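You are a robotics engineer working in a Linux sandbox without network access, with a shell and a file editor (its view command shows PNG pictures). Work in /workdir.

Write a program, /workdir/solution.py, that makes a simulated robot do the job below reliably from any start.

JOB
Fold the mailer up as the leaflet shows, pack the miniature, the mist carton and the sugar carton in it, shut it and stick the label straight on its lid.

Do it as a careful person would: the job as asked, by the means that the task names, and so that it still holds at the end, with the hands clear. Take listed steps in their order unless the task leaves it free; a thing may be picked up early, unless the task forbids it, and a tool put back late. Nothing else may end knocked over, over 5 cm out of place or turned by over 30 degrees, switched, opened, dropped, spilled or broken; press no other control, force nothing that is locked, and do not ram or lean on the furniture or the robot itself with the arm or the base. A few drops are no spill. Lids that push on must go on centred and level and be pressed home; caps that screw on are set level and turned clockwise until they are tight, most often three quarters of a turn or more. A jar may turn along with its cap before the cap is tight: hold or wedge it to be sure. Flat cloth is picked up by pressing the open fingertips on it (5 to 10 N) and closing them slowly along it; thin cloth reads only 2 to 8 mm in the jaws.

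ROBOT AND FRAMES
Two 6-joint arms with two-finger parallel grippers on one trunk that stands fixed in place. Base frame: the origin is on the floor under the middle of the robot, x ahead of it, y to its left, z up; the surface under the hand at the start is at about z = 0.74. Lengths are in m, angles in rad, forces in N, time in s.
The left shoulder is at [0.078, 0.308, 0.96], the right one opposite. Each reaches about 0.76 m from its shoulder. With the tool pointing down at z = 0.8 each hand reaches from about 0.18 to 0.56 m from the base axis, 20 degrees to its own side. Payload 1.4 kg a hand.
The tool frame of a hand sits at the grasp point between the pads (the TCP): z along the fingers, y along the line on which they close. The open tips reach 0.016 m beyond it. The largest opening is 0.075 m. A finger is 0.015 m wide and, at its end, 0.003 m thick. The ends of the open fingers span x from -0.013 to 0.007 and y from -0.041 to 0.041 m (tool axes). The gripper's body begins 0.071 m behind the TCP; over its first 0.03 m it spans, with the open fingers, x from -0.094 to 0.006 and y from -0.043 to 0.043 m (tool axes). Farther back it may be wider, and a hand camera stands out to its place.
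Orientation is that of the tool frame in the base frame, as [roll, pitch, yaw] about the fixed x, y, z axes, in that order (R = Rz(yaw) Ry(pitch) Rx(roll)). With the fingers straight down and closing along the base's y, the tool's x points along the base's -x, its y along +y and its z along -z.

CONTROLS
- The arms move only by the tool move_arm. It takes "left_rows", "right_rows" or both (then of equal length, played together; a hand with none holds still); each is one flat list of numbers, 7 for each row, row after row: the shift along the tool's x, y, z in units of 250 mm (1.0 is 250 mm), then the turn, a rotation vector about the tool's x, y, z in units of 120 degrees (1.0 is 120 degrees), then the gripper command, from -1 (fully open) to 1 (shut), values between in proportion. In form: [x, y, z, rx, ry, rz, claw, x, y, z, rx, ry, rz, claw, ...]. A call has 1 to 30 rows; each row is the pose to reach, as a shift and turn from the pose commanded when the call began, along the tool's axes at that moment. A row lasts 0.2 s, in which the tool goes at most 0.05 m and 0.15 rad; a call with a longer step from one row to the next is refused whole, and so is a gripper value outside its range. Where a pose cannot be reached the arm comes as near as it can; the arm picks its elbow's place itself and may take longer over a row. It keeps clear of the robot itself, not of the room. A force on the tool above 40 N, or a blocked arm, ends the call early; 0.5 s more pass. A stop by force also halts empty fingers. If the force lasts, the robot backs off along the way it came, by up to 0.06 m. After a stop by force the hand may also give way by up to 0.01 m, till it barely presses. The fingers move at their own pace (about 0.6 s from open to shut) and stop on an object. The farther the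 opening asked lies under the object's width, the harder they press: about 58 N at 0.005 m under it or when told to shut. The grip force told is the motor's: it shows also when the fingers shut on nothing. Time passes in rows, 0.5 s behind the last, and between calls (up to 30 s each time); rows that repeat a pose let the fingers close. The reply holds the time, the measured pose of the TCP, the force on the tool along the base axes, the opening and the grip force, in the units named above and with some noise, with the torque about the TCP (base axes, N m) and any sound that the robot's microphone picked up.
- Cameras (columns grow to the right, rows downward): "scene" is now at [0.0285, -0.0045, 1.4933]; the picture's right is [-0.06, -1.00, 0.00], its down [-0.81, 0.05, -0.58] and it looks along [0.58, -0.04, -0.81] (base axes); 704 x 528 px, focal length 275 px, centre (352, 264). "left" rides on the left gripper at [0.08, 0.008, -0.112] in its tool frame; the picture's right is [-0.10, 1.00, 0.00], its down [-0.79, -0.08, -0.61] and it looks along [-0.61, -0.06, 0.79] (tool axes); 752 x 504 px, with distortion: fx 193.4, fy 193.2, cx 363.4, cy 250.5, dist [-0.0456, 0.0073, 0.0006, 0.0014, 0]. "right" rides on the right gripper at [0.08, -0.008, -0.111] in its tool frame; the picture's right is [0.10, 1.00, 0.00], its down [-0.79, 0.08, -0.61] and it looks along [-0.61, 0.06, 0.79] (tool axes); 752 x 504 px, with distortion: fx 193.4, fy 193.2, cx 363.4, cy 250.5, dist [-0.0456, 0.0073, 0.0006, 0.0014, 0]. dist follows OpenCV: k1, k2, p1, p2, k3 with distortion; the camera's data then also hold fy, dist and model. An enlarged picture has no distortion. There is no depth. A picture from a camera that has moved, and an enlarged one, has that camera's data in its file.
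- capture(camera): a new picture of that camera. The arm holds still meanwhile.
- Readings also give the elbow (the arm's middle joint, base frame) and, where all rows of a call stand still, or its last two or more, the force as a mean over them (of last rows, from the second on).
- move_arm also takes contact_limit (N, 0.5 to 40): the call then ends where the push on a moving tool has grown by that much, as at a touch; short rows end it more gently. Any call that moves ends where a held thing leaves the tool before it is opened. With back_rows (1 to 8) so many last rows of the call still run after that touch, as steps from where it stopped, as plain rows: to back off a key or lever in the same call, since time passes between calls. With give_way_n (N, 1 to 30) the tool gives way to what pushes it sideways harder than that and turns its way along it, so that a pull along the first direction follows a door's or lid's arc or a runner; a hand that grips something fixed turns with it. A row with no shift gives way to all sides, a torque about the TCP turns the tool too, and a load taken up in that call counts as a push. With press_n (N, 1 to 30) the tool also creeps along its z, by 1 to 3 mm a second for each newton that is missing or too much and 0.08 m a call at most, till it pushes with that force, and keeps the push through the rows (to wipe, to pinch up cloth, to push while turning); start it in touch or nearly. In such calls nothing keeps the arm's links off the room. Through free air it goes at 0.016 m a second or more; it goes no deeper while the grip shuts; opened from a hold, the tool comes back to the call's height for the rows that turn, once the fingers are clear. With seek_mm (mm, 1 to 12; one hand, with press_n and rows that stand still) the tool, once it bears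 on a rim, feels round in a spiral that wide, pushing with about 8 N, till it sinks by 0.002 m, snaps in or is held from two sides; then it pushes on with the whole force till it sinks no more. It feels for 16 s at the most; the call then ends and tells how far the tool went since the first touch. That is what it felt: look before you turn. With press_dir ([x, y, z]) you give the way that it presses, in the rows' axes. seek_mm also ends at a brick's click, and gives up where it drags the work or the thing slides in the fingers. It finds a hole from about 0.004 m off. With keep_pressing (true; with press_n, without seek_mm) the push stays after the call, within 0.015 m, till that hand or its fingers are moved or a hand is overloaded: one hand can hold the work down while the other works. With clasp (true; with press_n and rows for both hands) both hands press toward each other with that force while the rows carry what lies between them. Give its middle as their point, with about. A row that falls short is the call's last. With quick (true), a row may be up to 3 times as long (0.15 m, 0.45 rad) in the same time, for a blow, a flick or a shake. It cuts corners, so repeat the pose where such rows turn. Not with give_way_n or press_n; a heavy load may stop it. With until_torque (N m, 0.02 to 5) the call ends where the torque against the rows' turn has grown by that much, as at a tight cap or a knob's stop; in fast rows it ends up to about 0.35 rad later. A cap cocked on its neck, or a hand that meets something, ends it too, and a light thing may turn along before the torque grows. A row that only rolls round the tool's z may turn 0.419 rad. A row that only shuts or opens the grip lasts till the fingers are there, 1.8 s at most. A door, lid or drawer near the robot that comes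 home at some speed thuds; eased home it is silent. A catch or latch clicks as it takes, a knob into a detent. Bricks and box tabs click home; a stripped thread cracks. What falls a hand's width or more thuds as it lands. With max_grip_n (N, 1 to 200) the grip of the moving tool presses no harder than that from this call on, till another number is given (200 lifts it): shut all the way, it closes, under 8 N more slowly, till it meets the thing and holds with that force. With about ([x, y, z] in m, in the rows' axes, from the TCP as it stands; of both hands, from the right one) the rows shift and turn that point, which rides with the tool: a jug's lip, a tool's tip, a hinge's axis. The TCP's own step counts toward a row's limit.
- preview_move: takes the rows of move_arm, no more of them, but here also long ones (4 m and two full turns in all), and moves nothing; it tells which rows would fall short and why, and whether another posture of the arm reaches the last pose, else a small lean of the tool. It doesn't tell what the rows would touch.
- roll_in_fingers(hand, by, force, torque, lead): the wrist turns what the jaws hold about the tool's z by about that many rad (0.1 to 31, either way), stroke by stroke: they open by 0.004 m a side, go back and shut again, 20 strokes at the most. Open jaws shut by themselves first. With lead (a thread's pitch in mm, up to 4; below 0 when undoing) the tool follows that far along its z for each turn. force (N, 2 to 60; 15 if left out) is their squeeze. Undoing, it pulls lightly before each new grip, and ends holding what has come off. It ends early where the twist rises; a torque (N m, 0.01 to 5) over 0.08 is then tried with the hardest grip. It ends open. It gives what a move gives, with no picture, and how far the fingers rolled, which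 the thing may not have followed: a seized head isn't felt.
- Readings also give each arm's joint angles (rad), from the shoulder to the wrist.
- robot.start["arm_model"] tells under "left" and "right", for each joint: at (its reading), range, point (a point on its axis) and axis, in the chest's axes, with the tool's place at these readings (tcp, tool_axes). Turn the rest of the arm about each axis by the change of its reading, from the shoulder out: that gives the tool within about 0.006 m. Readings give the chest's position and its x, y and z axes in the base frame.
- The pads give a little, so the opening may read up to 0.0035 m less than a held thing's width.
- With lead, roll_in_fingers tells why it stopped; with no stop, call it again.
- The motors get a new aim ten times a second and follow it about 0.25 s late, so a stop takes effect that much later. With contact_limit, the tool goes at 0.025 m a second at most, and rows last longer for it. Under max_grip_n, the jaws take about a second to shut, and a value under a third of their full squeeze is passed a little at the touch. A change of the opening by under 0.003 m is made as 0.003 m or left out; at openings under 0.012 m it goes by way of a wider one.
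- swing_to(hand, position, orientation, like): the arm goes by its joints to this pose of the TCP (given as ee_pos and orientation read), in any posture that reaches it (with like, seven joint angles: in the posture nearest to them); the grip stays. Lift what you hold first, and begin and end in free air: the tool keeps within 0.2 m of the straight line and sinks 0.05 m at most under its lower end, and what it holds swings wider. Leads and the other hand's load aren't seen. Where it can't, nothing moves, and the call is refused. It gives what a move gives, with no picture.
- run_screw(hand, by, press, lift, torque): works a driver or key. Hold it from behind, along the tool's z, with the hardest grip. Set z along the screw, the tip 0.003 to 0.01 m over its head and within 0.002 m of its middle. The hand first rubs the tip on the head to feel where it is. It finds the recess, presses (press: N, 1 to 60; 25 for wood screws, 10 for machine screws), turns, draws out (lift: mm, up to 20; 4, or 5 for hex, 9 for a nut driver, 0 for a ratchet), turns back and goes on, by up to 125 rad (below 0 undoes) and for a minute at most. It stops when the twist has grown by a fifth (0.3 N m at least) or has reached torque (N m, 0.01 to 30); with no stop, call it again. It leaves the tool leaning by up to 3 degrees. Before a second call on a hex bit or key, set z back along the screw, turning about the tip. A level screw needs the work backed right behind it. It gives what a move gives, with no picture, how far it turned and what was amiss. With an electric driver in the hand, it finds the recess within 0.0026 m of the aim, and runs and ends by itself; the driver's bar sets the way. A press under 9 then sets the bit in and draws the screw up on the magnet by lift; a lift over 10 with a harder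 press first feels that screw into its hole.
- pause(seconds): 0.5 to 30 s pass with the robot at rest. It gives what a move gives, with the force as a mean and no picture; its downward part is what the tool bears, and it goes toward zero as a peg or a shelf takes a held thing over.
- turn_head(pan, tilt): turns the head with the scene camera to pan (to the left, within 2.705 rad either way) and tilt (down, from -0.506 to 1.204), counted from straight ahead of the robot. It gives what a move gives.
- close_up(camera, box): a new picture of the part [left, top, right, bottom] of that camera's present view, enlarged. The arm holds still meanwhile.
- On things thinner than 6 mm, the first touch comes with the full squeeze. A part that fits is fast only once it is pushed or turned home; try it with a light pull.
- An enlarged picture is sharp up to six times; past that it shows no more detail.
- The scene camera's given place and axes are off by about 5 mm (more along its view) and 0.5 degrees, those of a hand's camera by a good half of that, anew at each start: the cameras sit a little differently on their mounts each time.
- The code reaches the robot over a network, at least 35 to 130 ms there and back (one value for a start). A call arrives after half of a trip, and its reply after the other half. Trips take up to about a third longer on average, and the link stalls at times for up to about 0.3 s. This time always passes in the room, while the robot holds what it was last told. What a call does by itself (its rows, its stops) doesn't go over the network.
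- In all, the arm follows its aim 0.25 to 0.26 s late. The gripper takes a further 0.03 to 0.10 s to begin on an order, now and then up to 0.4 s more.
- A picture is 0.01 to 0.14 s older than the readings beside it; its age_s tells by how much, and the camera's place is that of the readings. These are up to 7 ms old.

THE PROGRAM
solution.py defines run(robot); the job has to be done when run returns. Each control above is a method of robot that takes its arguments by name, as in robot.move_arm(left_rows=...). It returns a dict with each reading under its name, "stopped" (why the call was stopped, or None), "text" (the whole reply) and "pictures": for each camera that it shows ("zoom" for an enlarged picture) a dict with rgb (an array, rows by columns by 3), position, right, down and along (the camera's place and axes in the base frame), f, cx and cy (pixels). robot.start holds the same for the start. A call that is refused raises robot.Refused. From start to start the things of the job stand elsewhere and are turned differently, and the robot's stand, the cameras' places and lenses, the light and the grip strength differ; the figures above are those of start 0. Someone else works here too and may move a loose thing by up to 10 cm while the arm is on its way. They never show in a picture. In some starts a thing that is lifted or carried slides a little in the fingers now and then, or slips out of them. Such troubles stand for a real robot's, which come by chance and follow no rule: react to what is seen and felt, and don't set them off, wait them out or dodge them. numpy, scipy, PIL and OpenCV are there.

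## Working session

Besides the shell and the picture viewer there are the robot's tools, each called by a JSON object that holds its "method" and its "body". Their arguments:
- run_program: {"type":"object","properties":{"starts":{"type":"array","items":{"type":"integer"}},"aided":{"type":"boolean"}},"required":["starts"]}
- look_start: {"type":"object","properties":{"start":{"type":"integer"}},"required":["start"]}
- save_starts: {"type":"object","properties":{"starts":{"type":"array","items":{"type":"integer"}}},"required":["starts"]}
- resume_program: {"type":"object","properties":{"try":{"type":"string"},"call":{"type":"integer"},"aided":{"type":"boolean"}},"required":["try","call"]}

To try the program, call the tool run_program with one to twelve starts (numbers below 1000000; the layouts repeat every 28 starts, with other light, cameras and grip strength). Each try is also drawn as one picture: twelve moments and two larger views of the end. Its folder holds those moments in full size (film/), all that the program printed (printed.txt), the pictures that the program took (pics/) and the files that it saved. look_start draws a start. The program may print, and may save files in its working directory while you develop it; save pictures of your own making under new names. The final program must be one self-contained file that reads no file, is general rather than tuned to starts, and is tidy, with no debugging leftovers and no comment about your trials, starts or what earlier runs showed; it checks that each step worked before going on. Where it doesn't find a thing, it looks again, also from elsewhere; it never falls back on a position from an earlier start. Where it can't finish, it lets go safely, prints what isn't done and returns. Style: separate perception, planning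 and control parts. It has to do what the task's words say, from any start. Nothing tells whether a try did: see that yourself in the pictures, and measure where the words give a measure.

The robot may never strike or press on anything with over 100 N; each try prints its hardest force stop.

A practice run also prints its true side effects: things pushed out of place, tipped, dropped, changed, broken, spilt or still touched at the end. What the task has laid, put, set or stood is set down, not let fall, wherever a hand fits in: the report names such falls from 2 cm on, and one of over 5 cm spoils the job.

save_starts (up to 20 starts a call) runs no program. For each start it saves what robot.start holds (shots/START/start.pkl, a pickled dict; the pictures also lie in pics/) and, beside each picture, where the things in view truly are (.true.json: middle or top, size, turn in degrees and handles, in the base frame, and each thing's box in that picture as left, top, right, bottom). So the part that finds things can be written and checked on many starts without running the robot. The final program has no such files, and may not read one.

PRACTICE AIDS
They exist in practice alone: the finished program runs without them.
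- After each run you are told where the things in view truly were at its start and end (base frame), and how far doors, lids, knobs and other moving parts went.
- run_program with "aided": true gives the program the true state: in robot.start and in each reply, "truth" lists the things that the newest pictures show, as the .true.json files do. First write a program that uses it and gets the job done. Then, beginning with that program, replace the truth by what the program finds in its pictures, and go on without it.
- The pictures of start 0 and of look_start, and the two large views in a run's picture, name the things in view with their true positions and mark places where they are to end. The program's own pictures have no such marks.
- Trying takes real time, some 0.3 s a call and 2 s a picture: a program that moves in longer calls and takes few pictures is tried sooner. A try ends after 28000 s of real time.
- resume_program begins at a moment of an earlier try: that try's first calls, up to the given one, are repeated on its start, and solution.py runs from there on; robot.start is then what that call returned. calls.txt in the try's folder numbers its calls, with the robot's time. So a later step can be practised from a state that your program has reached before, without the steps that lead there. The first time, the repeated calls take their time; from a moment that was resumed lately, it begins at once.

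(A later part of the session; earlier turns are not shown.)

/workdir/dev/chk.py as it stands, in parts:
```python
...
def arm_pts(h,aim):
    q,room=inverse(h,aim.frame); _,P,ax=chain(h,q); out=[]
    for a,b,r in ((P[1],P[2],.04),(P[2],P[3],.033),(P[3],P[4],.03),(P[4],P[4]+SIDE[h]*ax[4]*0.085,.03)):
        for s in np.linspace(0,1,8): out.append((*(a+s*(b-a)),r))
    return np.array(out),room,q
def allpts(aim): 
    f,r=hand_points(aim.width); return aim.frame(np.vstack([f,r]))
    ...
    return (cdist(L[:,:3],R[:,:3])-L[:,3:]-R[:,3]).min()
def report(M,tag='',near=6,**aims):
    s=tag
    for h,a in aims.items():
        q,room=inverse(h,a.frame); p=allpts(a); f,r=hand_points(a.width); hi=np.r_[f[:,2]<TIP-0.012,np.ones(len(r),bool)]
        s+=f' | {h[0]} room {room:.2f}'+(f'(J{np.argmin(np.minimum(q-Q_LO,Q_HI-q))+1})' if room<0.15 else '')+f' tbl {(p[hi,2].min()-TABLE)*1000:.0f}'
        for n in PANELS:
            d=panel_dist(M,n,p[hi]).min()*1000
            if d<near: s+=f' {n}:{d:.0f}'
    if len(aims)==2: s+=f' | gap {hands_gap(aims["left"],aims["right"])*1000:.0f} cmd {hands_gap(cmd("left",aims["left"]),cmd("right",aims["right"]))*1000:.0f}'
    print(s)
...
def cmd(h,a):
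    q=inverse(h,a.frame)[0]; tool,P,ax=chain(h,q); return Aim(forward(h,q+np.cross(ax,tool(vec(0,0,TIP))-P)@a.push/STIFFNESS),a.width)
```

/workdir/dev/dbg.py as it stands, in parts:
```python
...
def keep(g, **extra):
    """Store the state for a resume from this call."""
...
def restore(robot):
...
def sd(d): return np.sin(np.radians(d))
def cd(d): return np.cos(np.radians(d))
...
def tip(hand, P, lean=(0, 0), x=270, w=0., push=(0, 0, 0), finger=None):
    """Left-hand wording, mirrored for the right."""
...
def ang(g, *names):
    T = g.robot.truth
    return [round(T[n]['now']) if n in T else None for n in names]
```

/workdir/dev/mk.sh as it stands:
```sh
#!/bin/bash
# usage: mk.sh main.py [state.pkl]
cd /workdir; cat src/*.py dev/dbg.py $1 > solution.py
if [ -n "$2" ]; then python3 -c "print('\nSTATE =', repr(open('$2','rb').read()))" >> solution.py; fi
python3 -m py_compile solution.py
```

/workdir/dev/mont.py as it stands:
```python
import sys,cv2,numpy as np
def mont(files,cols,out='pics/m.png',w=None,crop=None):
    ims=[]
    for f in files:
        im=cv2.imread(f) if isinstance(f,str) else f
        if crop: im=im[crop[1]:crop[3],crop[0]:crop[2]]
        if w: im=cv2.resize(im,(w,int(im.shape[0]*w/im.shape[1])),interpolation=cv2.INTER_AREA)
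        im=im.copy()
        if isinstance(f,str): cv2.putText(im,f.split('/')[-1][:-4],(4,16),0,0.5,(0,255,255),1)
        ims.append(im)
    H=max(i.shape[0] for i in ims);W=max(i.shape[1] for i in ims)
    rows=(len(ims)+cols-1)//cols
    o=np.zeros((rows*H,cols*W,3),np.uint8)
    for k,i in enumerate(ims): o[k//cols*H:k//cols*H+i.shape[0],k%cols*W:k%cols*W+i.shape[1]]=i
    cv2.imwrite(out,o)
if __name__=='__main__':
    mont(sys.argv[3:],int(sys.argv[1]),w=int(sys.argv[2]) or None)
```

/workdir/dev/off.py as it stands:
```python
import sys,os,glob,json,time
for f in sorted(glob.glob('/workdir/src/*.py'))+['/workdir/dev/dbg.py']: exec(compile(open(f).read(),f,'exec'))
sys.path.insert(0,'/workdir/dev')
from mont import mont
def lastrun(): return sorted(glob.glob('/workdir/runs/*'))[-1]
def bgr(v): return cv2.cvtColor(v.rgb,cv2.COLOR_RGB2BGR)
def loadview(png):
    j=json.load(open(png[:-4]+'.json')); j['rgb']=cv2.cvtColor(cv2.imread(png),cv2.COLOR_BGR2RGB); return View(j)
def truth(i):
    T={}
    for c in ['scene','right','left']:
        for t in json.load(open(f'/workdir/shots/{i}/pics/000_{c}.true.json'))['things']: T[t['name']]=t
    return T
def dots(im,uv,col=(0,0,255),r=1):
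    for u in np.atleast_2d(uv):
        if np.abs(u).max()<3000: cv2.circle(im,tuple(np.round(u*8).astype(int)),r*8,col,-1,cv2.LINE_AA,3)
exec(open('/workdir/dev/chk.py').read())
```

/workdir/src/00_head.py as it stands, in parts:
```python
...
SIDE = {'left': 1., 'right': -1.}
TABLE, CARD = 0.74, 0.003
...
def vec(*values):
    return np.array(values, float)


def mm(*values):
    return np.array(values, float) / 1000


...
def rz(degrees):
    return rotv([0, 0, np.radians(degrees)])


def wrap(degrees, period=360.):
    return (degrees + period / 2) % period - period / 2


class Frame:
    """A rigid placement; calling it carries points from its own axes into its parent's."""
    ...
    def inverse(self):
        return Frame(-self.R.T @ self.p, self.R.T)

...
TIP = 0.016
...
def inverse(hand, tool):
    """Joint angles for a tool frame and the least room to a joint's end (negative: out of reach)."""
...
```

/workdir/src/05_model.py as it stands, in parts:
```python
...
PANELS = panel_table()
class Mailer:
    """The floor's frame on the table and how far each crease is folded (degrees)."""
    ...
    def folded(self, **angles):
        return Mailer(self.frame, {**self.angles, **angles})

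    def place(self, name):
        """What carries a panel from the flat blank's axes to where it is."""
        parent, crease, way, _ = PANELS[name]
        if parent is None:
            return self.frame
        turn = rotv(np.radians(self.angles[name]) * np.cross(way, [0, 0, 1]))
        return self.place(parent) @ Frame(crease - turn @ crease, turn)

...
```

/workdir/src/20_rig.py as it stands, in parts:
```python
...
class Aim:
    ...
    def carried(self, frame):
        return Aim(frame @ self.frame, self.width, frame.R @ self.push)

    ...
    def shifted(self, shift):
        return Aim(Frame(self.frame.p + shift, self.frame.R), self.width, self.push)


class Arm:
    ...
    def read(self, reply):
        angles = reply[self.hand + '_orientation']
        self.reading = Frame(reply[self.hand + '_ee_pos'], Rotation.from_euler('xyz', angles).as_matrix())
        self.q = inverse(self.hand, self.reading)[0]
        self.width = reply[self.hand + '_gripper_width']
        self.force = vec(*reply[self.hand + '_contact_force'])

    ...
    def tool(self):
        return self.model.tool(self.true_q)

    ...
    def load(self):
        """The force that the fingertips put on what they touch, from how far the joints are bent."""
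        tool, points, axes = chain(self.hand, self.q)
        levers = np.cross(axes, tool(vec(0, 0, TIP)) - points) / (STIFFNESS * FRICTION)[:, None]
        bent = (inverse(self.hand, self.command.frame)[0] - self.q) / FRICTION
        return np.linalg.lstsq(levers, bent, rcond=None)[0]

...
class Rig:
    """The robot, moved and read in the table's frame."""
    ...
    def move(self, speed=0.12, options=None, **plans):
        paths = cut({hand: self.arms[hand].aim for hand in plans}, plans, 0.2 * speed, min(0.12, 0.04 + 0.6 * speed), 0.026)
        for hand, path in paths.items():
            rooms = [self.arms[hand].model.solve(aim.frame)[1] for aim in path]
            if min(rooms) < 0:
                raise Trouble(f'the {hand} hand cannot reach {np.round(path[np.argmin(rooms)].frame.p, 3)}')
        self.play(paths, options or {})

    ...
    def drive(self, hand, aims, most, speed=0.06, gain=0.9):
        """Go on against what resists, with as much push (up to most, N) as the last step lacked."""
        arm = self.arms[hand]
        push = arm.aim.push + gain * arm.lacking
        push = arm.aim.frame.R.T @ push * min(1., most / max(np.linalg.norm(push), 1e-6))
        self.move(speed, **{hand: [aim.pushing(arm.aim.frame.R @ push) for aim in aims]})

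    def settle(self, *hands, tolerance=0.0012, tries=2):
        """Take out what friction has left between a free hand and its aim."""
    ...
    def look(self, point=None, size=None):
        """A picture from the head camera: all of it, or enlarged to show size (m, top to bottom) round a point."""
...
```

```bash
cd /workdir && cat > dev/e9.py <<'E'

def run(robot):
    g, st = restore(robot); B = st['blank']
    def go(speed=0.1, **k): g.move(speed=speed, **{h: [a.carried(B) for a in v] for h, v in k.items()})
    def S(*n): g.look(B(mm(-70,-20,0)),0.25); return ang(g,*n),g.robot.truth['mailer']['tilt']
    CH=('left outer wall','left wall top','left inner wall','left front ear','front wall')
    a=g.arms['left']
    def now(d=None):
        f=0 if d is None else np.sign(a.tool.R[:,1]@B.R@vec(*d)); p=B.inverse()(a.tool(vec(0,f*(a.width/2+.0015),TIP)))*1000; L=B.R.T@a.load
        return f'({p[0]:.0f},{p[1]:.0f},{p[2]:.1f} L {L[0]:.1f},{L[1]:.1f},{L[2]:.1f})'
    def H(z,push=(0,0,0)): return tip('right',(-20,-10,z),(25,0),270,push=push)
    go(right=[H(140),H(15)]); go(0.03, right=[H(3), H(3,(0, 0, -13))])
    D=(-1,0,0)
    def T(x,z,push=(0,0,0),t=8): return tip('left',(x,-25,z),(t,0),270,40,push,finger=D)
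    def E(th,F=3):
        M=Mailer(Frame(),dict(outerL=th*.8,topL=th,innerL=th)); f=M.place('innerL'); p=f(mm(-232,0,0.5))*1000
        return T(p[0],p[2],F*(f.R@vec(1,0,0)+vec(1,0,0))/2)
    go(left=[T(-238, 100), T(-238, 10)]); g.settle('left')
    go(0.03, left=[T(-238, 0.5)])
    go(0.02, left=[T(-232, 0.5), T(-232, 0.5, (1, 0, 0)), T(-232, 0.5, (3, 0, 0))]); print(now(D))
    go(0.04, left=[E(t) for t in (3,6,9,12,15,18,21)]); print(now(D),S(*CH))
    go(0.05,left=[E(21,0),E(17,0),E(12,0),T(-245,40)]); print('free',S(*CH))
    def H1(z,push=(0,0,0)): return tip('right',(-105,0,z),(20,0),270,push=push)
    Z=(0,0,-1)
    def U(x,y,z=1): return tip('left',(x,y,z),(45,40),310,30,finger=Z)
    go(left=[T(-250,60),U(-240,-60,60),U(-240,-60,8)]); keep(g,blank=B)
    go(0.04,left=[U(-235,-55),U(-212,-28)]); print('under',now(Z),S(*CH))
    for P in ((-160,-30),(-125,-35),(-117,-60),(-112,-88),(-90,-97),(-45,-98)):
        go(0.05,left=[U(*P)]); print(P,now(Z),S(*CH))
    keep(g,blank=B)
    def P(a,r=52,off=3.5): return tip('left',(-45,-46.5-r*cd(a)-off*sd(a),1.5+r*sd(a)-off*cd(a)),(45,40),310,30,finger=Z).carried(B)
    last=0
    for b in (10,20,30,40,50,60,70):
        g.drive('left',[P(c) for c in np.linspace(last,b,3)[1:]],10); g.drive('left',[P(b)],10); last=b; print(b,now(Z),S('front wall','back wall'))
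    g.move(0.08,left=[P(b) for b in (70,50,30,15)]); print('free',now(Z),S('front wall'))
    keep(g,blank=B)
E
dev/mk.sh dev/e9.py runs/006_start5/state36.pkl
```

```text
(no output)
```

{"method": "resume_program", "body": {"try": "006_start5", "call": 36, "aided": true}}

```text
start 5: the program ran to its end; ended at 117 s after 84 calls; force stops 0; side effects: gs box is still touched; picture: runs/025_start5/film.png
truly, at the start (base frame, m): mailer middle [0.425, -0.045, 0.741], turned -96.0 degrees; miniature middle [0.374, 0.265, 0.75], turned -5.0 degrees; mailer inside top [0.429, -0.046, 0.743], turned -96.0 degrees; mist carton middle [0.59, 0.196, 0.748], turned -11.0 degrees; sugar carton middle [0.428, 0.373, 0.748], turned 153.0 degrees; label middle [0.407, -0.37, 0.815], turned -101.0 degrees; label feeder middle [0.456, -0.38, 0.777], turned -101.0 degrees; mailer right inner wall middle [0.405, -0.244, 0.741], turned to -0.0 degrees (shut 90.0, open 0.0); mailer right wall top middle [0.409, -0.208, 0.741], turned to -0.0 degrees (shut 90.0, open 0.0); mailer right front ear middle [0.336, -0.147, 0.741], turned to -0.0 degrees (shut 90.0, open 0.0); mailer right outer wall middle [0.412, -0.172, 0.741], turned to -0.0 degrees (shut 90.0, open 0.0); mailer right back ear middle [0.492, -0.163, 0.741], turned to 0.0 degrees (shut 90.0, open 0.0)
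truly, at the end (base frame, m): mailer middle [0.432, -0.054, 0.741], turned -98.0 degrees; miniature middle [0.409, 0.249, 0.75], turned -3.0 degrees; mailer inside top [0.436, -0.055, 0.743], turned -98.0 degrees; mist carton middle [0.59, 0.196, 0.748], turned -11.0 degrees; sugar carton middle [0.428, 0.373, 0.748], turned 153.0 degrees; label middle [0.407, -0.37, 0.815], turned -101.0 degrees; mailer front wall middle [0.353, -0.044, 0.741], turned to 0.0 degrees (shut 90.0, open 0.0); mailer left front ear middle [0.369, 0.065, 0.742], turned to 0.0 degrees (shut 90.0, open 0.0); mailer right outer wall middle [0.415, -0.18, 0.742], turned to 0.0 degrees (shut 90.0, open 0.0); mailer back wall middle [0.512, -0.065, 0.742], turned to 0.0 degrees (shut 90.0, open 0.0); mailer right front ear middle [0.339, -0.153, 0.742], turned to 0.0 degrees (shut 90.0, open 0.0); mailer right back ear middle [0.495, -0.174, 0.742], turned to 0.0 degrees (shut 90.0, open 0.0); mailer right wall top middle [0.41, -0.217, 0.742], turned to -0.0 degrees (shut 90.0, open 0.0); mailer left outer wall middle [0.449, 0.071, 0.742], turned to 0.0 degrees (shut 90.0, open 0.0); mailer left wall top middle [0.454, 0.108, 0.742], turned to 5.1 degrees (shut 90.0, open 0.0); mailer left back ear middle [0.525, 0.044, 0.742], turned to 0.1 degrees (shut 90.0, open 0.0)
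truly, parts that move: mailer right inner wall turns from 90 (shut) to 0 (open) degrees: -0 at the start, -0 to -0 on the way, -0 at the end; mailer right wall top turns from 90 (shut) to 0 (open) degrees: -0 at the start, -0 to -0 on the way, -0 at the end; mailer right front ear turns from 90 (shut) to 0 (open) degrees: -0 at the start, -0 to -0 on the way, 0 at the end; mailer right outer wall turns from 90 (shut) to 0 (open) degrees: -0 at the start, -0 to -0 on the way, 0 at the end; mailer right back ear turns from 90 (shut) to 0 (open) degrees: 0 at the start, 0 to 0 on the way, 0 at the end; mailer front wall turns from 90 (shut) to 0 (open) degrees: 0 at the start, 0 to 0 on the way, 0 at the end; mailer back wall turns from 90 (shut) to 0 (open) degrees: -0 at the start, -0 to -0 on the way, 0 at the end; mailer left front ear turns from 90 (shut) to 0 (open) degrees: -0 at the start, -0 to -0 on the way, 0 at the end
(-232,-24,0.2 L 3.4,-0.0,-1.5)
(-190,-26,77.7 L 0.2,0.0,3.0) ([0, 5, -2, 0, 0], 0)
free ([0, 5, -2, 0, 0], 0)
kept 61
under (-212,-22,4.4 L 1.2,1.2,-0.7) ([0, 3, -3, 0, 0], 0)
(-160, -30) (-162,-28,4.3 L 5.1,3.6,-5.0) ([0, 1, -1, 0, 0], 0)
(-125, -35) (-127,-33,4.3 L 5.3,3.3,-5.2) ([0, 5, -1, 0, 0], 0)
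(-117, -60) (-119,-56,4.8 L 2.6,1.3,-2.1) ([0, 5, -1, 0, 0], 0)
(-112, -88) (-114,-83,4.9 L 3.7,2.3,-2.4) ([0, 5, -1, 0, 0], 0)
(-90, -97) (-94,-93,4.8 L 4.4,1.8,-3.1) ([0, 5, -1, 0, 0], 0)
(-45, -98) (-51,-91,4.9 L 11.8,6.1,-9.6) ([0, 5, None, 0, 0], 0)
kept 82
10 (-44,-102,6.1 L 1.4,0.6,-1.3) ([0, 0], 0)
20 (-46,-97,15.8 L -1.4,-1.0,0.9) ([0, 0], 0)
30 (-43,-90,26.9 L -1.3,-0.9,0.8) ([0, 0], 0)
40 (-44,-88,33.5 L -2.2,-1.5,1.6) ([0, 0], 0)
50 (-45,-82,39.9 L -2.0,-1.5,0.8) ([0, 0], 0)
60 (-45,-76,45.4 L -1.4,-1.0,1.0) ([0, 0], 0)
70 (-46,-67,49.5 L -0.4,-0.3,0.1) ([0, 0], 0)
free (-48,-102,7.7 L 2.6,1.6,-1.8) ([0], 0)
kept 120
```

```bash
cd /workdir
cat >> dev/dbg.py <<'E'


class X:
    """Experiment helper."""
    def __init__(s, robot):
        s.g, s.st = restore(robot); s.B = s.st['blank']
    def go(s, speed=0.1, **k): s.g.move(speed=speed, **{h: [a.carried(s.B) if a else None for a in v] for h, v in k.items()})
    def drive(s, h, aims, most=8, speed=0.06): s.g.drive(h, [a.carried(s.B) for a in aims], most, speed)
    def S(s, *n, at=(0, 40, 30), size=0.45):
        s.g.look(s.B(mm(*at)), size); m = s.g.robot.truth['mailer']; c = s.B.inverse()(m['centre']) * 1000
        short = {''.join(w[0] for w in k.split()): t for k, t in s.g.robot.truth.items() if 'now' in t}
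        return ' '.join(f"{k}={t['now']:.0f}" for k, t in sorted(short.items()) if abs(t['now']) > 0.7) + f" |box {c[0]:.0f},{c[1]:.0f},{c[2]:.0f} {wrap(m['yaw'] - s.B.yaw):.0f} t{m['tilt']}"
    def now(s, h, d=None):
        a = s.g.arms[h]; B = s.B
        f = 0 if d is None else np.sign(a.tool.R[:, 1] @ B.R @ (vec(SIDE[h], 1, 1) * d)); p = B.inverse()(a.tool(vec(0, f * (a.width / 2 + .0015), TIP))) * 1000; L = B.R.T @ a.load
        return f'{h[0]}({p[0]:.0f},{p[1]:.0f},{p[2]:.1f} L {L[0]:.1f},{L[1]:.1f},{L[2]:.1f} w{a.width * 1000:.0f})'
    def keep(s, **k): keep(s.g, blank=s.B, **k)
    def sync(s):
        s.S(); m = s.g.robot.truth['mailer']; s.B = Frame([*m['centre'][:2], TABLE], rz(m['yaw']))
    def lift(s, h, crease, r, y, top=60, N=3.5, T=1., verbose=True):
        D = (-1, 0, 0)
        def A(a, out=0., n=N, t=T, up=0.):
            rr = r + 1.5 + out
            return tip(h, (-crease - rr * cd(a) - 1. * sd(a), y, 1.5 + rr * sd(a) - 1. * cd(a) + up), (8, 0), 270, 40, n * vec(cd(a), 0, -sd(a)) + t * vec(sd(a), 0, cd(a)), finger=D)
        s.go(**{h: [A(0, 6, 0, 0, 100), A(0, 6, 0, 0, 10)]}); s.g.settle(h)
        s.go(0.03, **{h: [A(0, 6, 0, 0)]})
        s.go(0.02, **{h: [A(0, 0, 0, 0), A(0, 0, 1, 0), A(0, 0, N, 0)]}); print('touch', s.now(h, D))
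        for a in np.arange(20, top + 1, 20):
            s.go(0.03, **{h: [A(b) for b in (a - 15, a - 10, a - 5, a)]})
            if verbose: print(a, s.now(h, D), s.S())
        s.go(0.04, **{h: [A(top, 0, 0, 0), A(top - 15, 0, 0, 0), A(top - 25, 15, 0, 0)]}); print('free', s.S())
E
cat > dev/e10.py <<'E'

def run(robot):
    x = X(robot); g = x.g
    def H(z,push=(0,0,0)): return tip('right',(-20,-10,z),(25,0),270,push=push)
    x.go(right=[H(140),H(15)]); x.go(0.03, right=[H(3), H(3,(0, 0, -16))])
    x.lift('left',90,42,-76)
    x.lift('left',82.4,57.3,164)
    x.keep()
E
dev/mk.sh dev/e10.py runs/006_start5/state36.pkl
```

```text
(no output)
```

{"method": "resume_program", "body": {"try": "006_start5", "call": 36, "aided": true}}

```text
start 5: the program crashed; ended at 84 s after 29 calls; force stops 0; side effects: gs box is still touched; picture: runs/026_start5/film.png
truly, at the start (base frame, m): mailer middle [0.425, -0.045, 0.741], turned -96.0 degrees; miniature middle [0.374, 0.265, 0.75], turned -5.0 degrees; mailer inside top [0.429, -0.046, 0.743], turned -96.0 degrees; mist carton middle [0.59, 0.196, 0.748], turned -11.0 degrees; sugar carton middle [0.428, 0.373, 0.748], turned 153.0 degrees; label middle [0.407, -0.37, 0.815], turned -101.0 degrees; label feeder middle [0.456, -0.38, 0.777], turned -101.0 degrees; mailer right inner wall middle [0.405, -0.244, 0.741], turned to -0.0 degrees (shut 90.0, open 0.0); mailer right wall top middle [0.409, -0.208, 0.741], turned to -0.0 degrees (shut 90.0, open 0.0); mailer right front ear middle [0.336, -0.147, 0.741], turned to -0.0 degrees (shut 90.0, open 0.0); mailer right outer wall middle [0.412, -0.172, 0.741], turned to -0.0 degrees (shut 90.0, open 0.0); mailer right back ear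 middle [0.492, -0.163, 0.741], turned to 0.0 degrees (shut 90.0, open 0.0)
truly, at the end (base frame, m): mailer middle [0.425, -0.045, 0.741], turned -96.0 degrees; miniature middle [0.374, 0.265, 0.75], turned -5.0 degrees; mailer inside top [0.429, -0.046, 0.743], turned -96.0 degrees; mist carton middle [0.59, 0.196, 0.748], turned -11.0 degrees; sugar carton middle [0.428, 0.373, 0.748], turned 153.0 degrees; label middle [0.407, -0.37, 0.815], turned -101.0 degrees; mailer left front ear middle [0.358, 0.072, 0.744], turned to 7.6 degrees (shut 90.0, open 0.0); mailer front wall middle [0.345, -0.037, 0.741], turned to 0.0 degrees (shut 90.0, open 0.0); mailer left outer wall middle [0.437, 0.081, 0.741], turned to 0.0 degrees (shut 90.0, open 0.0); mailer right outer wall middle [0.412, -0.172, 0.741], turned to 0.0 degrees (shut 90.0, open 0.0); mailer back wall middle [0.505, -0.053, 0.741], turned to -0.0 degrees (shut 90.0, open 0.0); mailer left wall top middle [0.441, 0.118, 0.741], turned to -0.0 degrees (shut 90.0, open 0.0); mailer right front ear middle [0.336, -0.147, 0.741], turned to 0.0 degrees (shut 90.0, open 0.0); mailer left inner wall middle [0.444, 0.154, 0.741], turned to -0.0 degrees (shut 90.0, open 0.0); mailer right back ear middle [0.492, -0.163, 0.741], turned to 0.0 degrees (shut 90.0, open 0.0); mailer right wall top middle [0.409, -0.208, 0.741], turned to -0.0 degrees (shut 90.0, open 0.0)
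truly, parts that move: mailer right inner wall turns from 90 (shut) to 0 (open) degrees: -0 at the start, -0 to -0 on the way, -0 at the end; mailer right wall top turns from 90 (shut) to 0 (open) degrees: -0 at the start, -0 to -0 on the way, -0 at the end; mailer right front ear turns from 90 (shut) to 0 (open) degrees: -0 at the start, -0 to -0 on the way, 0 at the end; mailer right outer wall turns from 90 (shut) to 0 (open) degrees: -0 at the start, -0 to -0 on the way, 0 at the end; mailer right back ear turns from 90 (shut) to 0 (open) degrees: 0 at the start, 0 to 0 on the way, 0 at the end; mailer front wall turns from 90 (shut) to 0 (open) degrees: 0 at the start, 0 to 0 on the way, 0 at the end; mailer back wall turns from 90 (shut) to 0 (open) degrees: -0 at the start, -0 to -0 on the way, -0 at the end; mailer left front ear turns from 90 (shut) to 0 (open) degrees: -0 at the start, -0 to 18 on the way, 7.6 at the end
touch l(-132,-78,0.4 L 3.9,-0.1,-1.3 w40)
20 l(-130,-77,14.1 L 3.2,-0.0,2.6 w40) lfe=18 |box -5,-2,1 -0 t0
40 l(-109,-76,30.0 L 0.4,0.1,2.4 w40) lfe=8 |box -5,-2,1 -0 t0
60 l(-100,-74,38.4 L -0.0,-0.1,0.1 w40) lfe=8 |box -5,-2,1 -0 t0
free lfe=8 |box -5,-2,1 -0 t0
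Traceback (most recent call last):
  File "solution.py", line 777, in run
    x.lift('left',82.4,57.3,164)
    ~~~~~~^^^^^^^^^^^^^^^^^^^^^^
  File "solution.py", line 764, in lift
    s.go(**{h: [A(0, 6, 0, 0, 100), A(0, 6, 0, 0, 10)]}); s.g.settle(h)
    ~~~~^^^^^^^^^^^^^^^^^^^^^^^^^^^^^^^^^^^^^^^^^^^^^^^^
  File "solution.py", line 746, in go
    def go(s, speed=0.1, **k): s.g.move(speed=speed, **{h: [a.carried(s.B) if a else None for a in v] for h, v in k.items()})
                               ~~~~~~~~^^^^^^^^^^^^^^^^^^^^^^^^^^^^^^^^^^^^^^^^^^^^^^^^^^^^^^^^^^^^^^^^^^^^^^^^^^^^^^^^^^^^^^
  File "solution.py", line 537, in move
    raise Trouble(f'the {hand} hand cannot reach {np.round(path[np.argmin(rooms)].frame.p, 3)}')
<run_path>.Trouble: the left hand cannot reach [0.602 0.061 0.859]
```

```bash
cd /workdir && python3 - <<'E'
s=open('dev/dbg.py').read()
s=s.replace("s.g, s.st = restore(robot); s.B = s.st['blank']","s.g, s.st = restore(robot); s.B = s.st['blank']; s.C = s.st.get('C') or s.B @ s.true().inverse()\n    def true(s):\n        m = s.g.robot.truth['mailer']; return Frame([*m['centre'][:2], TABLE], rz(m['yaw']))")
s=s.replace("c = s.B.inverse()(m['centre']) * 1000","c = (s.B.inverse() @ s.C)(m['centre']) * 1000")
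s=s.replace("keep(s.g, blank=s.B, **k)","keep(s.g, blank=s.B, C=s.C, **k)")
s=s.replace("s.S(); m = s.g.robot.truth['mailer']; s.B = Frame([*m['centre'][:2], TABLE], rz(m['yaw']))","s.S(); s.B = s.C @ s.true()")
s=s.replace('''        for a in np.arange(20, top + 1, 20):
            s.go(0.03, **{h: [A(b) for b in (a - 15, a - 10, a - 5, a)]})
            if verbose: print(a, s.now(h, D), s.S())
''','''        for a in np.arange(6, top + 1, 6):
            s.go(0.03, **{h: [A(b) for b in (a - 3, a)]})
            if verbose: print(a, s.now(h, D), s.S())
''')
open('dev/dbg.py','w').write(s)
E
cat > dev/e10.py <<'E'

def run(robot):
    x = X(robot); g = x.g
    def H(z,push=(0,0,0)): return tip('right',(30,0,z),(20,0),270,push=push)
    x.go(right=[H(140),H(15)]); x.go(0.03, right=[H(3), H(3,(0, 0, -20))])
    x.lift('left',90,42,-76,top=42,N=5)
    Z=(0,0,-1)
    def U(X,y,z=0.5,w=30): return tip('left',(X,y,z),(55,0),270,w,finger=Z)
    x.go(left=[U(-150,-80,50),U(-150,-80,8)]); x.go(0.04,left=[U(-142,-80),U(-120,-80)]); print('under',x.now('left',Z),x.S())
    x.keep()
    def V(X,y,z=0.5): return tip('left',(X,y,z),(45,40),310,0,finger=Z)
    x.go(0.05,left=[U(-110,-88),V(-105,-90)]);  print('turned',x.now('left',Z),x.S())
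    x.go(0.05,left=[V(-70,-97)]); print('wall',x.now('left',Z),x.S())
    x.go(0.05,left=[V(-40,-97)]); print('wall',x.now('left',Z),x.S())
    x.keep()
    def P(a,r=52,off=3.5): return V(-40,-46.5-r*cd(a)-off*sd(a),1.5+r*sd(a)-off*cd(a))
    last=0
    for b in (15,30,45,60,75,90):
        x.drive('left',[P(c) for c in np.linspace(last,b,3)[1:]],10); x.drive('left',[P(b)],10); last=b; print(b,x.now('left',Z),x.S())
    x.go(0.08,left=[P(b) for b in (90,70,50,30,15)]); print('free',x.now('left',Z),x.S())
    x.keep()
E
dev/mk.sh dev/e10.py runs/006_start5/state36.pkl
```

```text
(no output)
```

{"method": "resume_program", "body": {"try": "006_start5", "call": 36, "aided": true}}

```text
start 5: the program ran to its end; ended at 119 s after 88 calls; force stops 0; side effects: gs box is still touched; gs box left front ear is still touched; picture: runs/027_start5/film.png
truly, at the start (base frame, m): mailer middle [0.425, -0.045, 0.741], turned -96.0 degrees; miniature middle [0.374, 0.265, 0.75], turned -5.0 degrees; mailer inside top [0.429, -0.046, 0.743], turned -96.0 degrees; mist carton middle [0.59, 0.196, 0.748], turned -11.0 degrees; sugar carton middle [0.428, 0.373, 0.748], turned 153.0 degrees; label middle [0.407, -0.37, 0.815], turned -101.0 degrees; label feeder middle [0.456, -0.38, 0.777], turned -101.0 degrees; mailer right inner wall middle [0.405, -0.244, 0.741], turned to -0.0 degrees (shut 90.0, open 0.0); mailer right wall top middle [0.409, -0.208, 0.741], turned to -0.0 degrees (shut 90.0, open 0.0); mailer right front ear middle [0.336, -0.147, 0.741], turned to -0.0 degrees (shut 90.0, open 0.0); mailer right outer wall middle [0.412, -0.172, 0.741], turned to -0.0 degrees (shut 90.0, open 0.0); mailer right back ear middle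 [0.492, -0.163, 0.741], turned to 0.0 degrees (shut 90.0, open 0.0)
truly, at the end (base frame, m): mailer middle [0.444, -0.069, 0.741], turned -80.0 degrees; miniature middle [0.374, 0.265, 0.75], turned -5.0 degrees; mailer inside top [0.448, -0.069, 0.743], turned -80.0 degrees; mist carton middle [0.59, 0.196, 0.748], turned -11.0 degrees; sugar carton middle [0.428, 0.373, 0.748], turned 153.0 degrees; label middle [0.407, -0.37, 0.815], turned -101.0 degrees; mailer left front ear middle [0.353, 0.024, 0.761], turned to 31.7 degrees (shut 90.0, open 0.0); mailer front wall middle [0.367, -0.083, 0.752], turned to 17.7 degrees (shut 90.0, open 0.0); mailer back wall middle [0.523, -0.056, 0.742], turned to 0.0 degrees (shut 90.0, open 0.0); mailer left outer wall middle [0.422, 0.056, 0.742], turned to 0.0 degrees (shut 90.0, open 0.0); mailer left wall top middle [0.416, 0.092, 0.742], turned to 0.0 degrees (shut 90.0, open 0.0); mailer left back ear middle [0.502, 0.053, 0.742], turned to 0.0 degrees (shut 90.0, open 0.0); mailer left inner wall middle [0.41, 0.127, 0.742], turned to -0.0 degrees (shut 90.0, open 0.0); mailer right outer wall middle [0.466, -0.194, 0.742], turned to 0.0 degrees (shut 90.0, open 0.0); mailer right front ear middle [0.387, -0.191, 0.751], turned to -0.0 degrees (shut 90.0, open 0.0); mailer right back ear middle [0.54, -0.164, 0.742], turned to 0.2 degrees (shut 90.0, open 0.0)
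truly, parts that move: mailer right inner wall turns from 90 (shut) to 0 (open) degrees: -0 at the start, -0 to -0 on the way, -0 at the end; mailer right wall top turns from 90 (shut) to 0 (open) degrees: -0 at the start, -0 to -0 on the way, -0 at the end; mailer right front ear turns from 90 (shut) to 0 (open) degrees: -0 at the start, -0 to -0 on the way, -0 at the end; mailer right outer wall turns from 90 (shut) to 0 (open) degrees: -0 at the start, -0 to 0.1 on the way, 0 at the end; mailer right back ear turns from 90 (shut) to 0 (open) degrees: 0 at the start, 0 to 0.2 on the way, 0.2 at the end; mailer front wall turns from 90 (shut) to 0 (open) degrees: 0 at the start, 0 to 28.5 on the way, 17.7 at the end; mailer back wall turns from 90 (shut) to 0 (open) degrees: -0 at the start, -0 to -0 on the way, 0 at the end; mailer left outer wall turns from 90 (shut) to 0 (open) degrees: -0 at the start, -0 to 0.1 on the way, 0 at the end
touch l(-132,-75,0.4 L 4.8,-0.3,-1.5 w41)
6 l(-132,-75,4.1 L 4.4,0.1,2.6 w41) lfe=4 |box 0,0,1 -0 t0
12 l(-131,-75,10.3 L 4.5,0.1,1.4 w41) lfe=12 |box 0,0,1 -0 t0
18 l(-130,-75,14.3 L 4.2,-0.1,1.0 w41) lfe=18 |box 0,0,1 -0 t0
24 l(-129,-75,16.5 L 4.0,-0.2,2.0 w41) lfe=22 |box 0,0,1 -0 t0
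30 l(-127,-75,21.0 L 4.0,-0.1,1.2 w41) lfe=28 |box 0,0,1 -0 t0
36 l(-126,-75,23.9 L 3.8,-0.2,1.5 w41) lfe=33 |box 0,0,1 -0 t0
42 l(-123,-75,27.8 L 3.5,-0.3,0.7 w41) lfe=40 |box 0,0,1 -0 t0
free lfe=16 |box 0,0,1 -0 t0
under l(-123,-80,1.4 L 4.1,1.0,-2.6 w30) lfe=16 |box 0,0,1 -0 t0
kept 82
turned l(-100,-86,14.3 L 6.3,4.9,-8.1 w3) fw=14 lfe=28 |box 1,2,1 3 t0
wall l(-79,-84,16.1 L 20.7,11.8,-16.7 w2) fw=16 lfe=29 |box 10,14,1 9 t0
wall l(-59,-79,16.5 L 26.0,14.0,-21.0 w2) fw=15 lfe=30 |box 19,26,1 14 t0
kept 91
15 l(-55,-79,18.3 L 15.9,4.2,-11.4 w2) fw=15 lfe=32 |box 21,28,1 15 t0
30 l(-54,-79,20.5 L 9.1,-4.6,-1.6 w2) fw=17 lfe=35 |box 21,27,1 15 t0
45 l(-50,-81,24.6 L 3.9,-11.2,9.0 w2) fw=21 lfe=37 |box 22,25,1 16 t0
60 l(-52,-82,26.3 L -1.7,-11.9,15.7 w2) fw=23 lfe=38 |box 22,22,1 16 t0
75 l(-53,-79,28.8 L 2.7,-5.3,14.3 w2) fw=26 lfe=38 |box 22,21,2 16 t0
90 l(-54,-77,29.3 L 11.3,5.0,4.7 w2) fw=28 lfe=39 |box 22,21,1 16 t0
free l(-54,-86,18.9 L 13.0,5.3,-10.0 w2) fw=18 lfe=32 |box 22,21,1 16 t0
kept 124
```

```bash
cd /workdir && cat > dev/e11.py <<'E'

def run(robot):
    x = X(robot); g = x.g
    Z=(0,0,-1)
    def U(X,y,z=0.5,w=30): return tip('left',(X,y,z),(55,0),270,w,finger=Z)
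    def V(X,y,z=2): return tip('left',(X,y,z),(45,40),310,0,finger=Z)
    x.go(0.06,left=[U(-150,-80,6),V(-150,-105,10)]); x.go(0.04,left=[V(-142,-100)]); g.settle('left')
    x.go(0.04,left=[V(-120,-88)]);  print('under',x.now('left',Z),x.S())
    x.go(0.04,left=[V(-100,-95)]);  print('under',x.now('left',Z),x.S())
    x.go(0.05,left=[V(-70,-99)]); print('wall',x.now('left',Z),x.S())
    x.go(0.05,left=[V(-40,-99)]); print('wall',x.now('left',Z),x.S())
    x.keep()
    def P(a,r=52,off=6): return V(-40,-46.5-r*cd(a)-off*sd(a),1.5+r*sd(a)-off*cd(a))
    last=10
    for b in (20,35,50,65,80,95,110):
        x.drive('left',[P(c) for c in np.linspace(last,b,3)[1:]],10); x.drive('left',[P(b)],10); last=b; print(b,x.now('left',Z),x.S())
    x.keep()
    x.go(0.08,left=[P(b) for b in (110,90,70,50,30)]); print('free',x.now('left',Z),x.S())
E
dev/mk.sh dev/e11.py runs/027_start5/state82.pkl
```

```text
(no output)
```

{"method": "resume_program", "body": {"try": "027_start5", "call": 82, "aided": true}}

```text
start 5: the program crashed; ended at 105 s after 17 calls; force stops 1, the hardest at 40 N; side effects: gs box is still touched; gs box left front ear is still touched; picture: runs/028_start5/film.png
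truly, at the start (base frame, m): mailer middle [0.425, -0.045, 0.741], turned -96.0 degrees; miniature middle [0.374, 0.265, 0.75], turned -5.0 degrees; mailer inside top [0.429, -0.046, 0.743], turned -96.0 degrees; mist carton middle [0.59, 0.196, 0.748], turned -11.0 degrees; sugar carton middle [0.428, 0.373, 0.748], turned 153.0 degrees; label middle [0.407, -0.37, 0.815], turned -101.0 degrees; label feeder middle [0.456, -0.38, 0.777], turned -101.0 degrees; mailer right inner wall middle [0.405, -0.244, 0.741], turned to -0.0 degrees (shut 90.0, open 0.0); mailer right wall top middle [0.409, -0.208, 0.741], turned to -0.0 degrees (shut 90.0, open 0.0); mailer right front ear middle [0.336, -0.147, 0.741], turned to -0.0 degrees (shut 90.0, open 0.0); mailer right outer wall middle [0.412, -0.172, 0.741], turned to -0.0 degrees (shut 90.0, open 0.0); mailer right back ear middle [0.492, -0.163, 0.741], turned to 0.0 degrees (shut 90.0, open 0.0)
truly, at the end (base frame, m): mailer middle [0.426, -0.047, 0.742], turned -95.0 degrees; miniature middle [0.374, 0.265, 0.75], turned -5.0 degrees; mailer inside top [0.43, -0.047, 0.744], turned -95.0 degrees; mist carton middle [0.59, 0.196, 0.748], turned -11.0 degrees; sugar carton middle [0.428, 0.373, 0.748], turned 153.0 degrees; label middle [0.407, -0.37, 0.815], turned -101.0 degrees; mailer left front ear middle [0.358, 0.066, 0.757], turned to 37.2 degrees (shut 90.0, open 0.0); mailer front wall middle [0.347, -0.04, 0.745], turned to 3.3 degrees (shut 90.0, open 0.0); mailer back wall middle [0.506, -0.053, 0.742], turned to 0.7 degrees (shut 90.0, open 0.0); mailer left outer wall middle [0.437, 0.08, 0.742], turned to 0.0 degrees (shut 90.0, open 0.0); mailer left wall top middle [0.44, 0.117, 0.742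], turned to 0.0 degrees (shut 90.0, open 0.0); mailer left back ear middle [0.514, 0.057, 0.742], turned to 0.0 degrees (shut 90.0, open 0.0); mailer left inner wall middle [0.443, 0.152, 0.742], turned to 0.0 degrees (shut 90.0, open 0.0); mailer right outer wall middle [0.415, -0.173, 0.742], turned to 0.0 degrees (shut 90.0, open 0.0); mailer right front ear middle [0.339, -0.15, 0.745], turned to -0.0 degrees (shut 90.0, open 0.0); mailer right back ear middle [0.495, -0.163, 0.742], turned to 0.0 degrees (shut 90.0, open 0.0)
truly, parts that move: mailer right inner wall turns from 90 (shut) to 0 (open) degrees: -0 at the start, -0 to -0 on the way, -0 at the end; mailer right wall top turns from 90 (shut) to 0 (open) degrees: -0 at the start, -0 to -0 on the way, -0 at the end; mailer right front ear turns from 90 (shut) to 0 (open) degrees: -0 at the start, -0 to -0 on the way, -0 at the end; mailer right outer wall turns from 90 (shut) to 0 (open) degrees: -0 at the start, -0 to -0 on the way, 0 at the end; mailer right back ear turns from 90 (shut) to 0 (open) degrees: 0 at the start, 0 to 0 on the way, 0 at the end; mailer front wall turns from 90 (shut) to 0 (open) degrees: 0 at the start, 0 to 3.3 on the way, 3.3 at the end; mailer back wall turns from 90 (shut) to 0 (open) degrees: -0 at the start, -0 to 0.7 on the way, 0.7 at the end; mailer left outer wall turns from 90 (shut) to 0 (open) degrees: -0 at the start, -0 to -0 on the way, 0 at the end
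under l(-124,-90,1.0 L 7.5,4.5,-5.9 w0) lfe=19 |box 0,0,1 -0 t0
under l(-115,-93,0.8 L 14.6,7.5,-11.0 w0) lfe=27 |box 0,0,1 -0 t0
Traceback (most recent call last):
  File "solution.py", line 782, in run
    x.go(0.05,left=[V(-70,-99)]); print('wall',x.now('left',Z),x.S())
    ~~~~^^^^^^^^^^^^^^^^^^^^^^^^
  File "solution.py", line 748, in go
    def go(s, speed=0.1, **k): s.g.move(speed=speed, **{h: [a.carried(s.B) if a else None for a in v] for h, v in k.items()})
                               ~~~~~~~~^^^^^^^^^^^^^^^^^^^^^^^^^^^^^^^^^^^^^^^^^^^^^^^^^^^^^^^^^^^^^^^^^^^^^^^^^^^^^^^^^^^^^^
  File "solution.py", line 538, in move
    self.play(paths, options or {})
    ~~~~~~~~~^^^^^^^^^^^^^^^^^^^^^^
  File "solution.py", line 555, in play
    raise Trouble(f"a move was stopped ({self.reply['stopped']})")
<run_path>.Trouble: a move was stopped (stopped in row 4 (left hand): the force on the tool passed its limit at 40 N (the readings are from after the stop); the commanded pose is now the measured one)
```

```bash
cd /workdir
cat > dev/e11.py <<'E'

def run(robot):
    x = X(robot); g = x.g
    Z=(0,0,-1)
    def G(a,w=0): return tip('left',(-90-24*cd(35),-84,1.5+24*sd(35)),(55,0),270,w).carried(Mailer(Frame(),dict(front=a)).place('front'))
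    x.go(0.05,left=[G(0,8),G(0)]); print('grip',x.now('left'),x.S())
    for a in (15,30,45):
        x.go(0.06,left=[G(a-10),G(a-5),G(a)]); print(a,x.now('left'),x.S(), g.reply['left_moment'])
    x.go(0.06,left=[G(35),G(22),G(22,16)]); 
    x.go(0.06,left=[G(22,16).shifted(mm(-30,0,25))]); print('free',x.S())
    x.keep()
    def V(X,y,z=2): return tip('left',(X,y,z),(45,40),310,0,finger=Z)
    x.go(left=[V(-130,-130,60),V(-50,-125,30),V(-50,-120,8)]); g.settle('left')
    x.go(0.05,left=[V(-40,-100,7)]); print('wall',x.now('left',Z),x.S())
    def P(a,r=52,off=5): return V(-40,-46.5-r*cd(a)-off*sd(a),1.5+r*sd(a)-off*cd(a))
    last=20
    for b in (35,50,65,80,95,110):
        x.drive('left',[P(c) for c in np.linspace(last,b,3)[1:]],10); x.drive('left',[P(b)],10); last=b; print(b,x.now('left',Z),x.S())
    x.keep()
    x.go(0.08,left=[P(b) for b in (110,90,70,50,30)]); print('free',x.now('left',Z),x.S())
E
dev/mk.sh dev/e11.py runs/027_start5/state82.pkl
```

```text
(no output)
```

{"method": "resume_program", "body": {"try": "027_start5", "call": 82, "aided": true}}

```text
start 5: the program crashed; ended at 106 s after 19 calls; force stops 0; side effects: gs box is still touched; picture: runs/029_start5/film.png
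truly, at the start (base frame, m): mailer middle [0.425, -0.045, 0.741], turned -96.0 degrees; miniature middle [0.374, 0.265, 0.75], turned -5.0 degrees; mailer inside top [0.429, -0.046, 0.743], turned -96.0 degrees; mist carton middle [0.59, 0.196, 0.748], turned -11.0 degrees; sugar carton middle [0.428, 0.373, 0.748], turned 153.0 degrees; label middle [0.407, -0.37, 0.815], turned -101.0 degrees; label feeder middle [0.456, -0.38, 0.777], turned -101.0 degrees; mailer right inner wall middle [0.405, -0.244, 0.741], turned to -0.0 degrees (shut 90.0, open 0.0); mailer right wall top middle [0.409, -0.208, 0.741], turned to -0.0 degrees (shut 90.0, open 0.0); mailer right front ear middle [0.336, -0.147, 0.741], turned to -0.0 degrees (shut 90.0, open 0.0); mailer right outer wall middle [0.412, -0.172, 0.741], turned to -0.0 degrees (shut 90.0, open 0.0); mailer right back ear middle [0.492, -0.163, 0.741], turned to 0.0 degrees (shut 90.0, open 0.0)
truly, at the end (base frame, m): mailer middle [0.425, -0.043, 0.741], turned -97.0 degrees; miniature middle [0.374, 0.265, 0.75], turned -5.0 degrees; mailer inside top [0.429, -0.044, 0.743], turned -97.0 degrees; mist carton middle [0.59, 0.196, 0.748], turned -11.0 degrees; sugar carton middle [0.428, 0.373, 0.748], turned 153.0 degrees; mailer left front ear middle [0.365, 0.075, 0.757], turned to 16.6 degrees (shut 90.0, open 0.0); mailer front wall middle [0.348, -0.033, 0.752], turned to 17.8 degrees (shut 90.0, open 0.0); mailer back wall middle [0.505, -0.053, 0.742], turned to 0.1 degrees (shut 90.0, open 0.0); mailer left wall top middle [0.446, 0.119, 0.742], turned to -0.2 degrees (shut 90.0, open 0.0); mailer left outer wall middle [0.442, 0.083, 0.742], turned to 0.0 degrees (shut 90.0, open 0.0); mailer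 left inner wall middle [0.451, 0.155, 0.742], turned to 0.2 degrees (shut 90.0, open 0.0); mailer left back ear middle [0.517, 0.056, 0.742], turned to 0.0 degrees (shut 90.0, open 0.0); mailer right outer wall middle [0.409, -0.169, 0.742], turned to 0.8 degrees (shut 90.0, open 0.0); mailer right front ear middle [0.335, -0.143, 0.751], turned to 0.0 degrees (shut 90.0, open 0.0); mailer right back ear middle [0.489, -0.162, 0.742], turned to 1.4 degrees (shut 90.0, open 0.0); mailer lid middle [0.583, -0.063, 0.742], turned to -0.0 degrees (shut 90.0, open 0.0)
truly, parts that move: mailer right inner wall turns from 90 (shut) to 0 (open) degrees: -0 at the start, -0 to -0 on the way, -0 at the end; mailer right wall top turns from 90 (shut) to 0 (open) degrees: -0 at the start, -0 to -0 on the way, -0 at the end; mailer right front ear turns from 90 (shut) to 0 (open) degrees: -0 at the start, -0 to -0 on the way, 0 at the end; mailer right outer wall turns from 90 (shut) to 0 (open) degrees: -0 at the start, -0 to 2.5 on the way, 0.8 at the end; mailer right back ear turns from 90 (shut) to 0 (open) degrees: 0 at the start, 0 to 2.3 on the way, 1.4 at the end; mailer left front ear turns from 90 (shut) to 0 (open) degrees: 15.6 at the start, 15.6 to 36.6 on the way, 16.6 at the end; mailer front wall turns from 90 (shut) to 0 (open) degrees: 0 at the start, 0 to 41.1 on the way, 17.8 at the end; mailer left outer wall turns from 90 (shut) to 0 (open) degrees: 0 at the start, -8.6 to 0 on the way, 0 at the end
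grip l(-109,-84,15.9 L 0.6,-0.1,-0.9 w2) lfe=35 |box 0,0,1 -0 t0
15 l(-110,-80,24.7 L -0.8,0.2,0.6 w2) fw=16 lfe=35 |box 0,0,1 -0 t0 [0.08, -0.21, 0.55]
30 l(-111,-73,32.0 L -0.8,0.5,1.2 w2) fw=29 lfe=35 |box 0,0,1 -0 t0 [0.69, -0.75, 0.58]
45 l(-112,-61,47.6 L 0.2,3.3,2.2 w2) bw=2 fw=41 lfe=37 liw=4 low=-9 lwt=2 rbe=2 row=2 |box -2,1,7 -1 t3 [2.22, -2.05, 0.71]
free fw=18 lfe=17 rbe=1 row=1 |box -2,-0,1 -1 t0
kept 100
Traceback (most recent call last):
  File "solution.py", line 785, in run
    x.go(left=[V(-130,-130,60),V(-50,-125,30),V(-50,-120,8)]); g.settle('left')
    ~~~~^^^^^^^^^^^^^^^^^^^^^^^^^^^^^^^^^^^^^^^^^^^^^^^^^^^^^
  File "solution.py", line 748, in go
    def go(s, speed=0.1, **k): s.g.move(speed=speed, **{h: [a.carried(s.B) if a else None for a in v] for h, v in k.items()})
                               ~~~~~~~~^^^^^^^^^^^^^^^^^^^^^^^^^^^^^^^^^^^^^^^^^^^^^^^^^^^^^^^^^^^^^^^^^^^^^^^^^^^^^^^^^^^^^^
  File "solution.py", line 538, in move
    self.play(paths, options or {})
    ~~~~~~~~~^^^^^^^^^^^^^^^^^^^^^^
  File "solution.py", line 550, in play
    raise Trouble(verdict)
<run_path>.Trouble: left hand would fall short: row 11, 12, 13, 14, 15 (row 11: the arm would meet the robot's body; short by 0.015 m and 0.0 rad; no clear posture reaches the last pose from here; it does with the tool turned by [-0.209, -0.035, -0.14] rad about the base axes)
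```

```bash
cd /workdir && python3 - <<'E'
s=open('dev/chk.py').read()
s=s.replace('''def report(M,tag''','''def plat(h,a):
    P=np.vstack([np.c_[allpts(a),np.zeros(len(allpts(a)))],arm_pts(h,a)[0][12:]])
    d=np.c_[P[:,0]-0.15,P[:,2]-0.865]
    return (np.where(d.max(1)>0,np.linalg.norm(np.maximum(d,0),axis=1),d.max(1))-P[:,3]).min()
def report(M,tag''')
s=s.replace('''        for n in PANELS:
            d=panel_dist''','''        if plat(h,cmd(h,a))<0.05: s+=f' PLAT {plat(h,cmd(h,a))*1000:.0f}'
        for n in PANELS:
            d=panel_dist''')
open('dev/chk.py','w').write(s)
E
cat > /tmp/t.py <<'E'
exec(open('/workdir/dev/off.py').read())
import pickle
st=pickle.load(open('runs/029_start5/state100.pkl','rb')); e=st['extra']['blank']; B=Frame(e[1],e[2]); print(B.p,B.yaw)
M=Mailer(B)
def H(z,push=(0,0,0),p=(30,0),l=(20,0)): return tip('right',(*p,z),l,270,push=push).carried(B)
report(M,'fail',near=-5,left=tip('left',(-130,-130,60),(45,40),310).carried(B),right=H(3,(0,0,-20)))
report(M,'fail',near=-5,left=tip('left',(-50,-120,8),(45,40),310).carried(B),right=H(3,(0,0,-20)))
for l,d in (((25,30),180),((35,30),160),((35,35),140),((40,25),290)):
  print(l,d)
  for a in (15,60,110,170):
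    r,off=55,4
    A=tip('left',(-50,-46.5-r*cd(a)-off*sd(a),1.5+r*sd(a)-off*cd(a)),l,d,push=3*vec(0,sd(a),cd(a))).carried(B)
    report(M.folded(front=a,**{'front earL':17}),str(a),near=4,left=A,right=H(3,(0,0,-20),(50,28)))
E
python3 /tmp/t.py
```

```text
[ 0.4262 -0.0505  0.74  ] -95.63629956906945
fail | l room 0.22 tbl 66 PLAT 1 | r room 0.96 tbl 16 | gap 129 cmd 138
fail | l room 0.39 tbl 14 PLAT -3 | r room 0.96 tbl 16 | gap 84 cmd 78
(25, 30) 180
15 | l room 0.68 tbl 21 front:0 | r room 0.83 tbl 16 | gap 37 cmd 12
60 | l room 0.77 tbl 56 front:-0 | r room 0.83 tbl 16 | gap 18 cmd 16
110 | l room 0.92 tbl 63 | r room 0.83 tbl 16 | gap 2 cmd 21
170 | l room 1.04 tbl 24 | r room 0.83 tbl 16 front:3 | gap 2 cmd 2
(35, 30) 160
15 | l room 0.53 tbl 19 front:-0 | r room 0.83 tbl 16 | gap 53 cmd 21
60 | l room 0.61 tbl 55 front:1 | r room 0.83 tbl 16 | gap 35 cmd 26
110 | l room 0.73 tbl 62 | r room 0.83 tbl 16 | gap 5 cmd 28
170 | l room 0.68 tbl 22 | r room 0.83 tbl 16 front:3 | gap 3 cmd 6
(35, 35) 140
15 | l room 0.47 tbl 20 PLAT 43 front:0 | r room 0.83 tbl 16 | gap 62 cmd 25
60 | l room 0.53 tbl 55 front:0 | r room 0.83 tbl 16 | gap 44 cmd 25
110 | l room 0.48 tbl 62 | r room 0.83 tbl 16 | gap 10 cmd 24
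170 | l room 0.43 tbl 23 | r room 0.83 tbl 16 front:3 | gap 5 cmd 6
(40, 25) 290
15 | l room 0.65 tbl 20 PLAT 44 front:1 | r room 0.83 tbl 16 | gap 55 cmd 40
60 | l room 0.75 tbl 55 front:-0 | r room 0.83 tbl 16 | gap 46 cmd 37
110 | l room 0.95 tbl 63 front:-1 | r room 0.83 tbl 16 | gap 34 cmd 31
170 | l room 1.06 tbl 23 | r room 0.83 tbl 16 front:3 | gap 8 cmd 32
```

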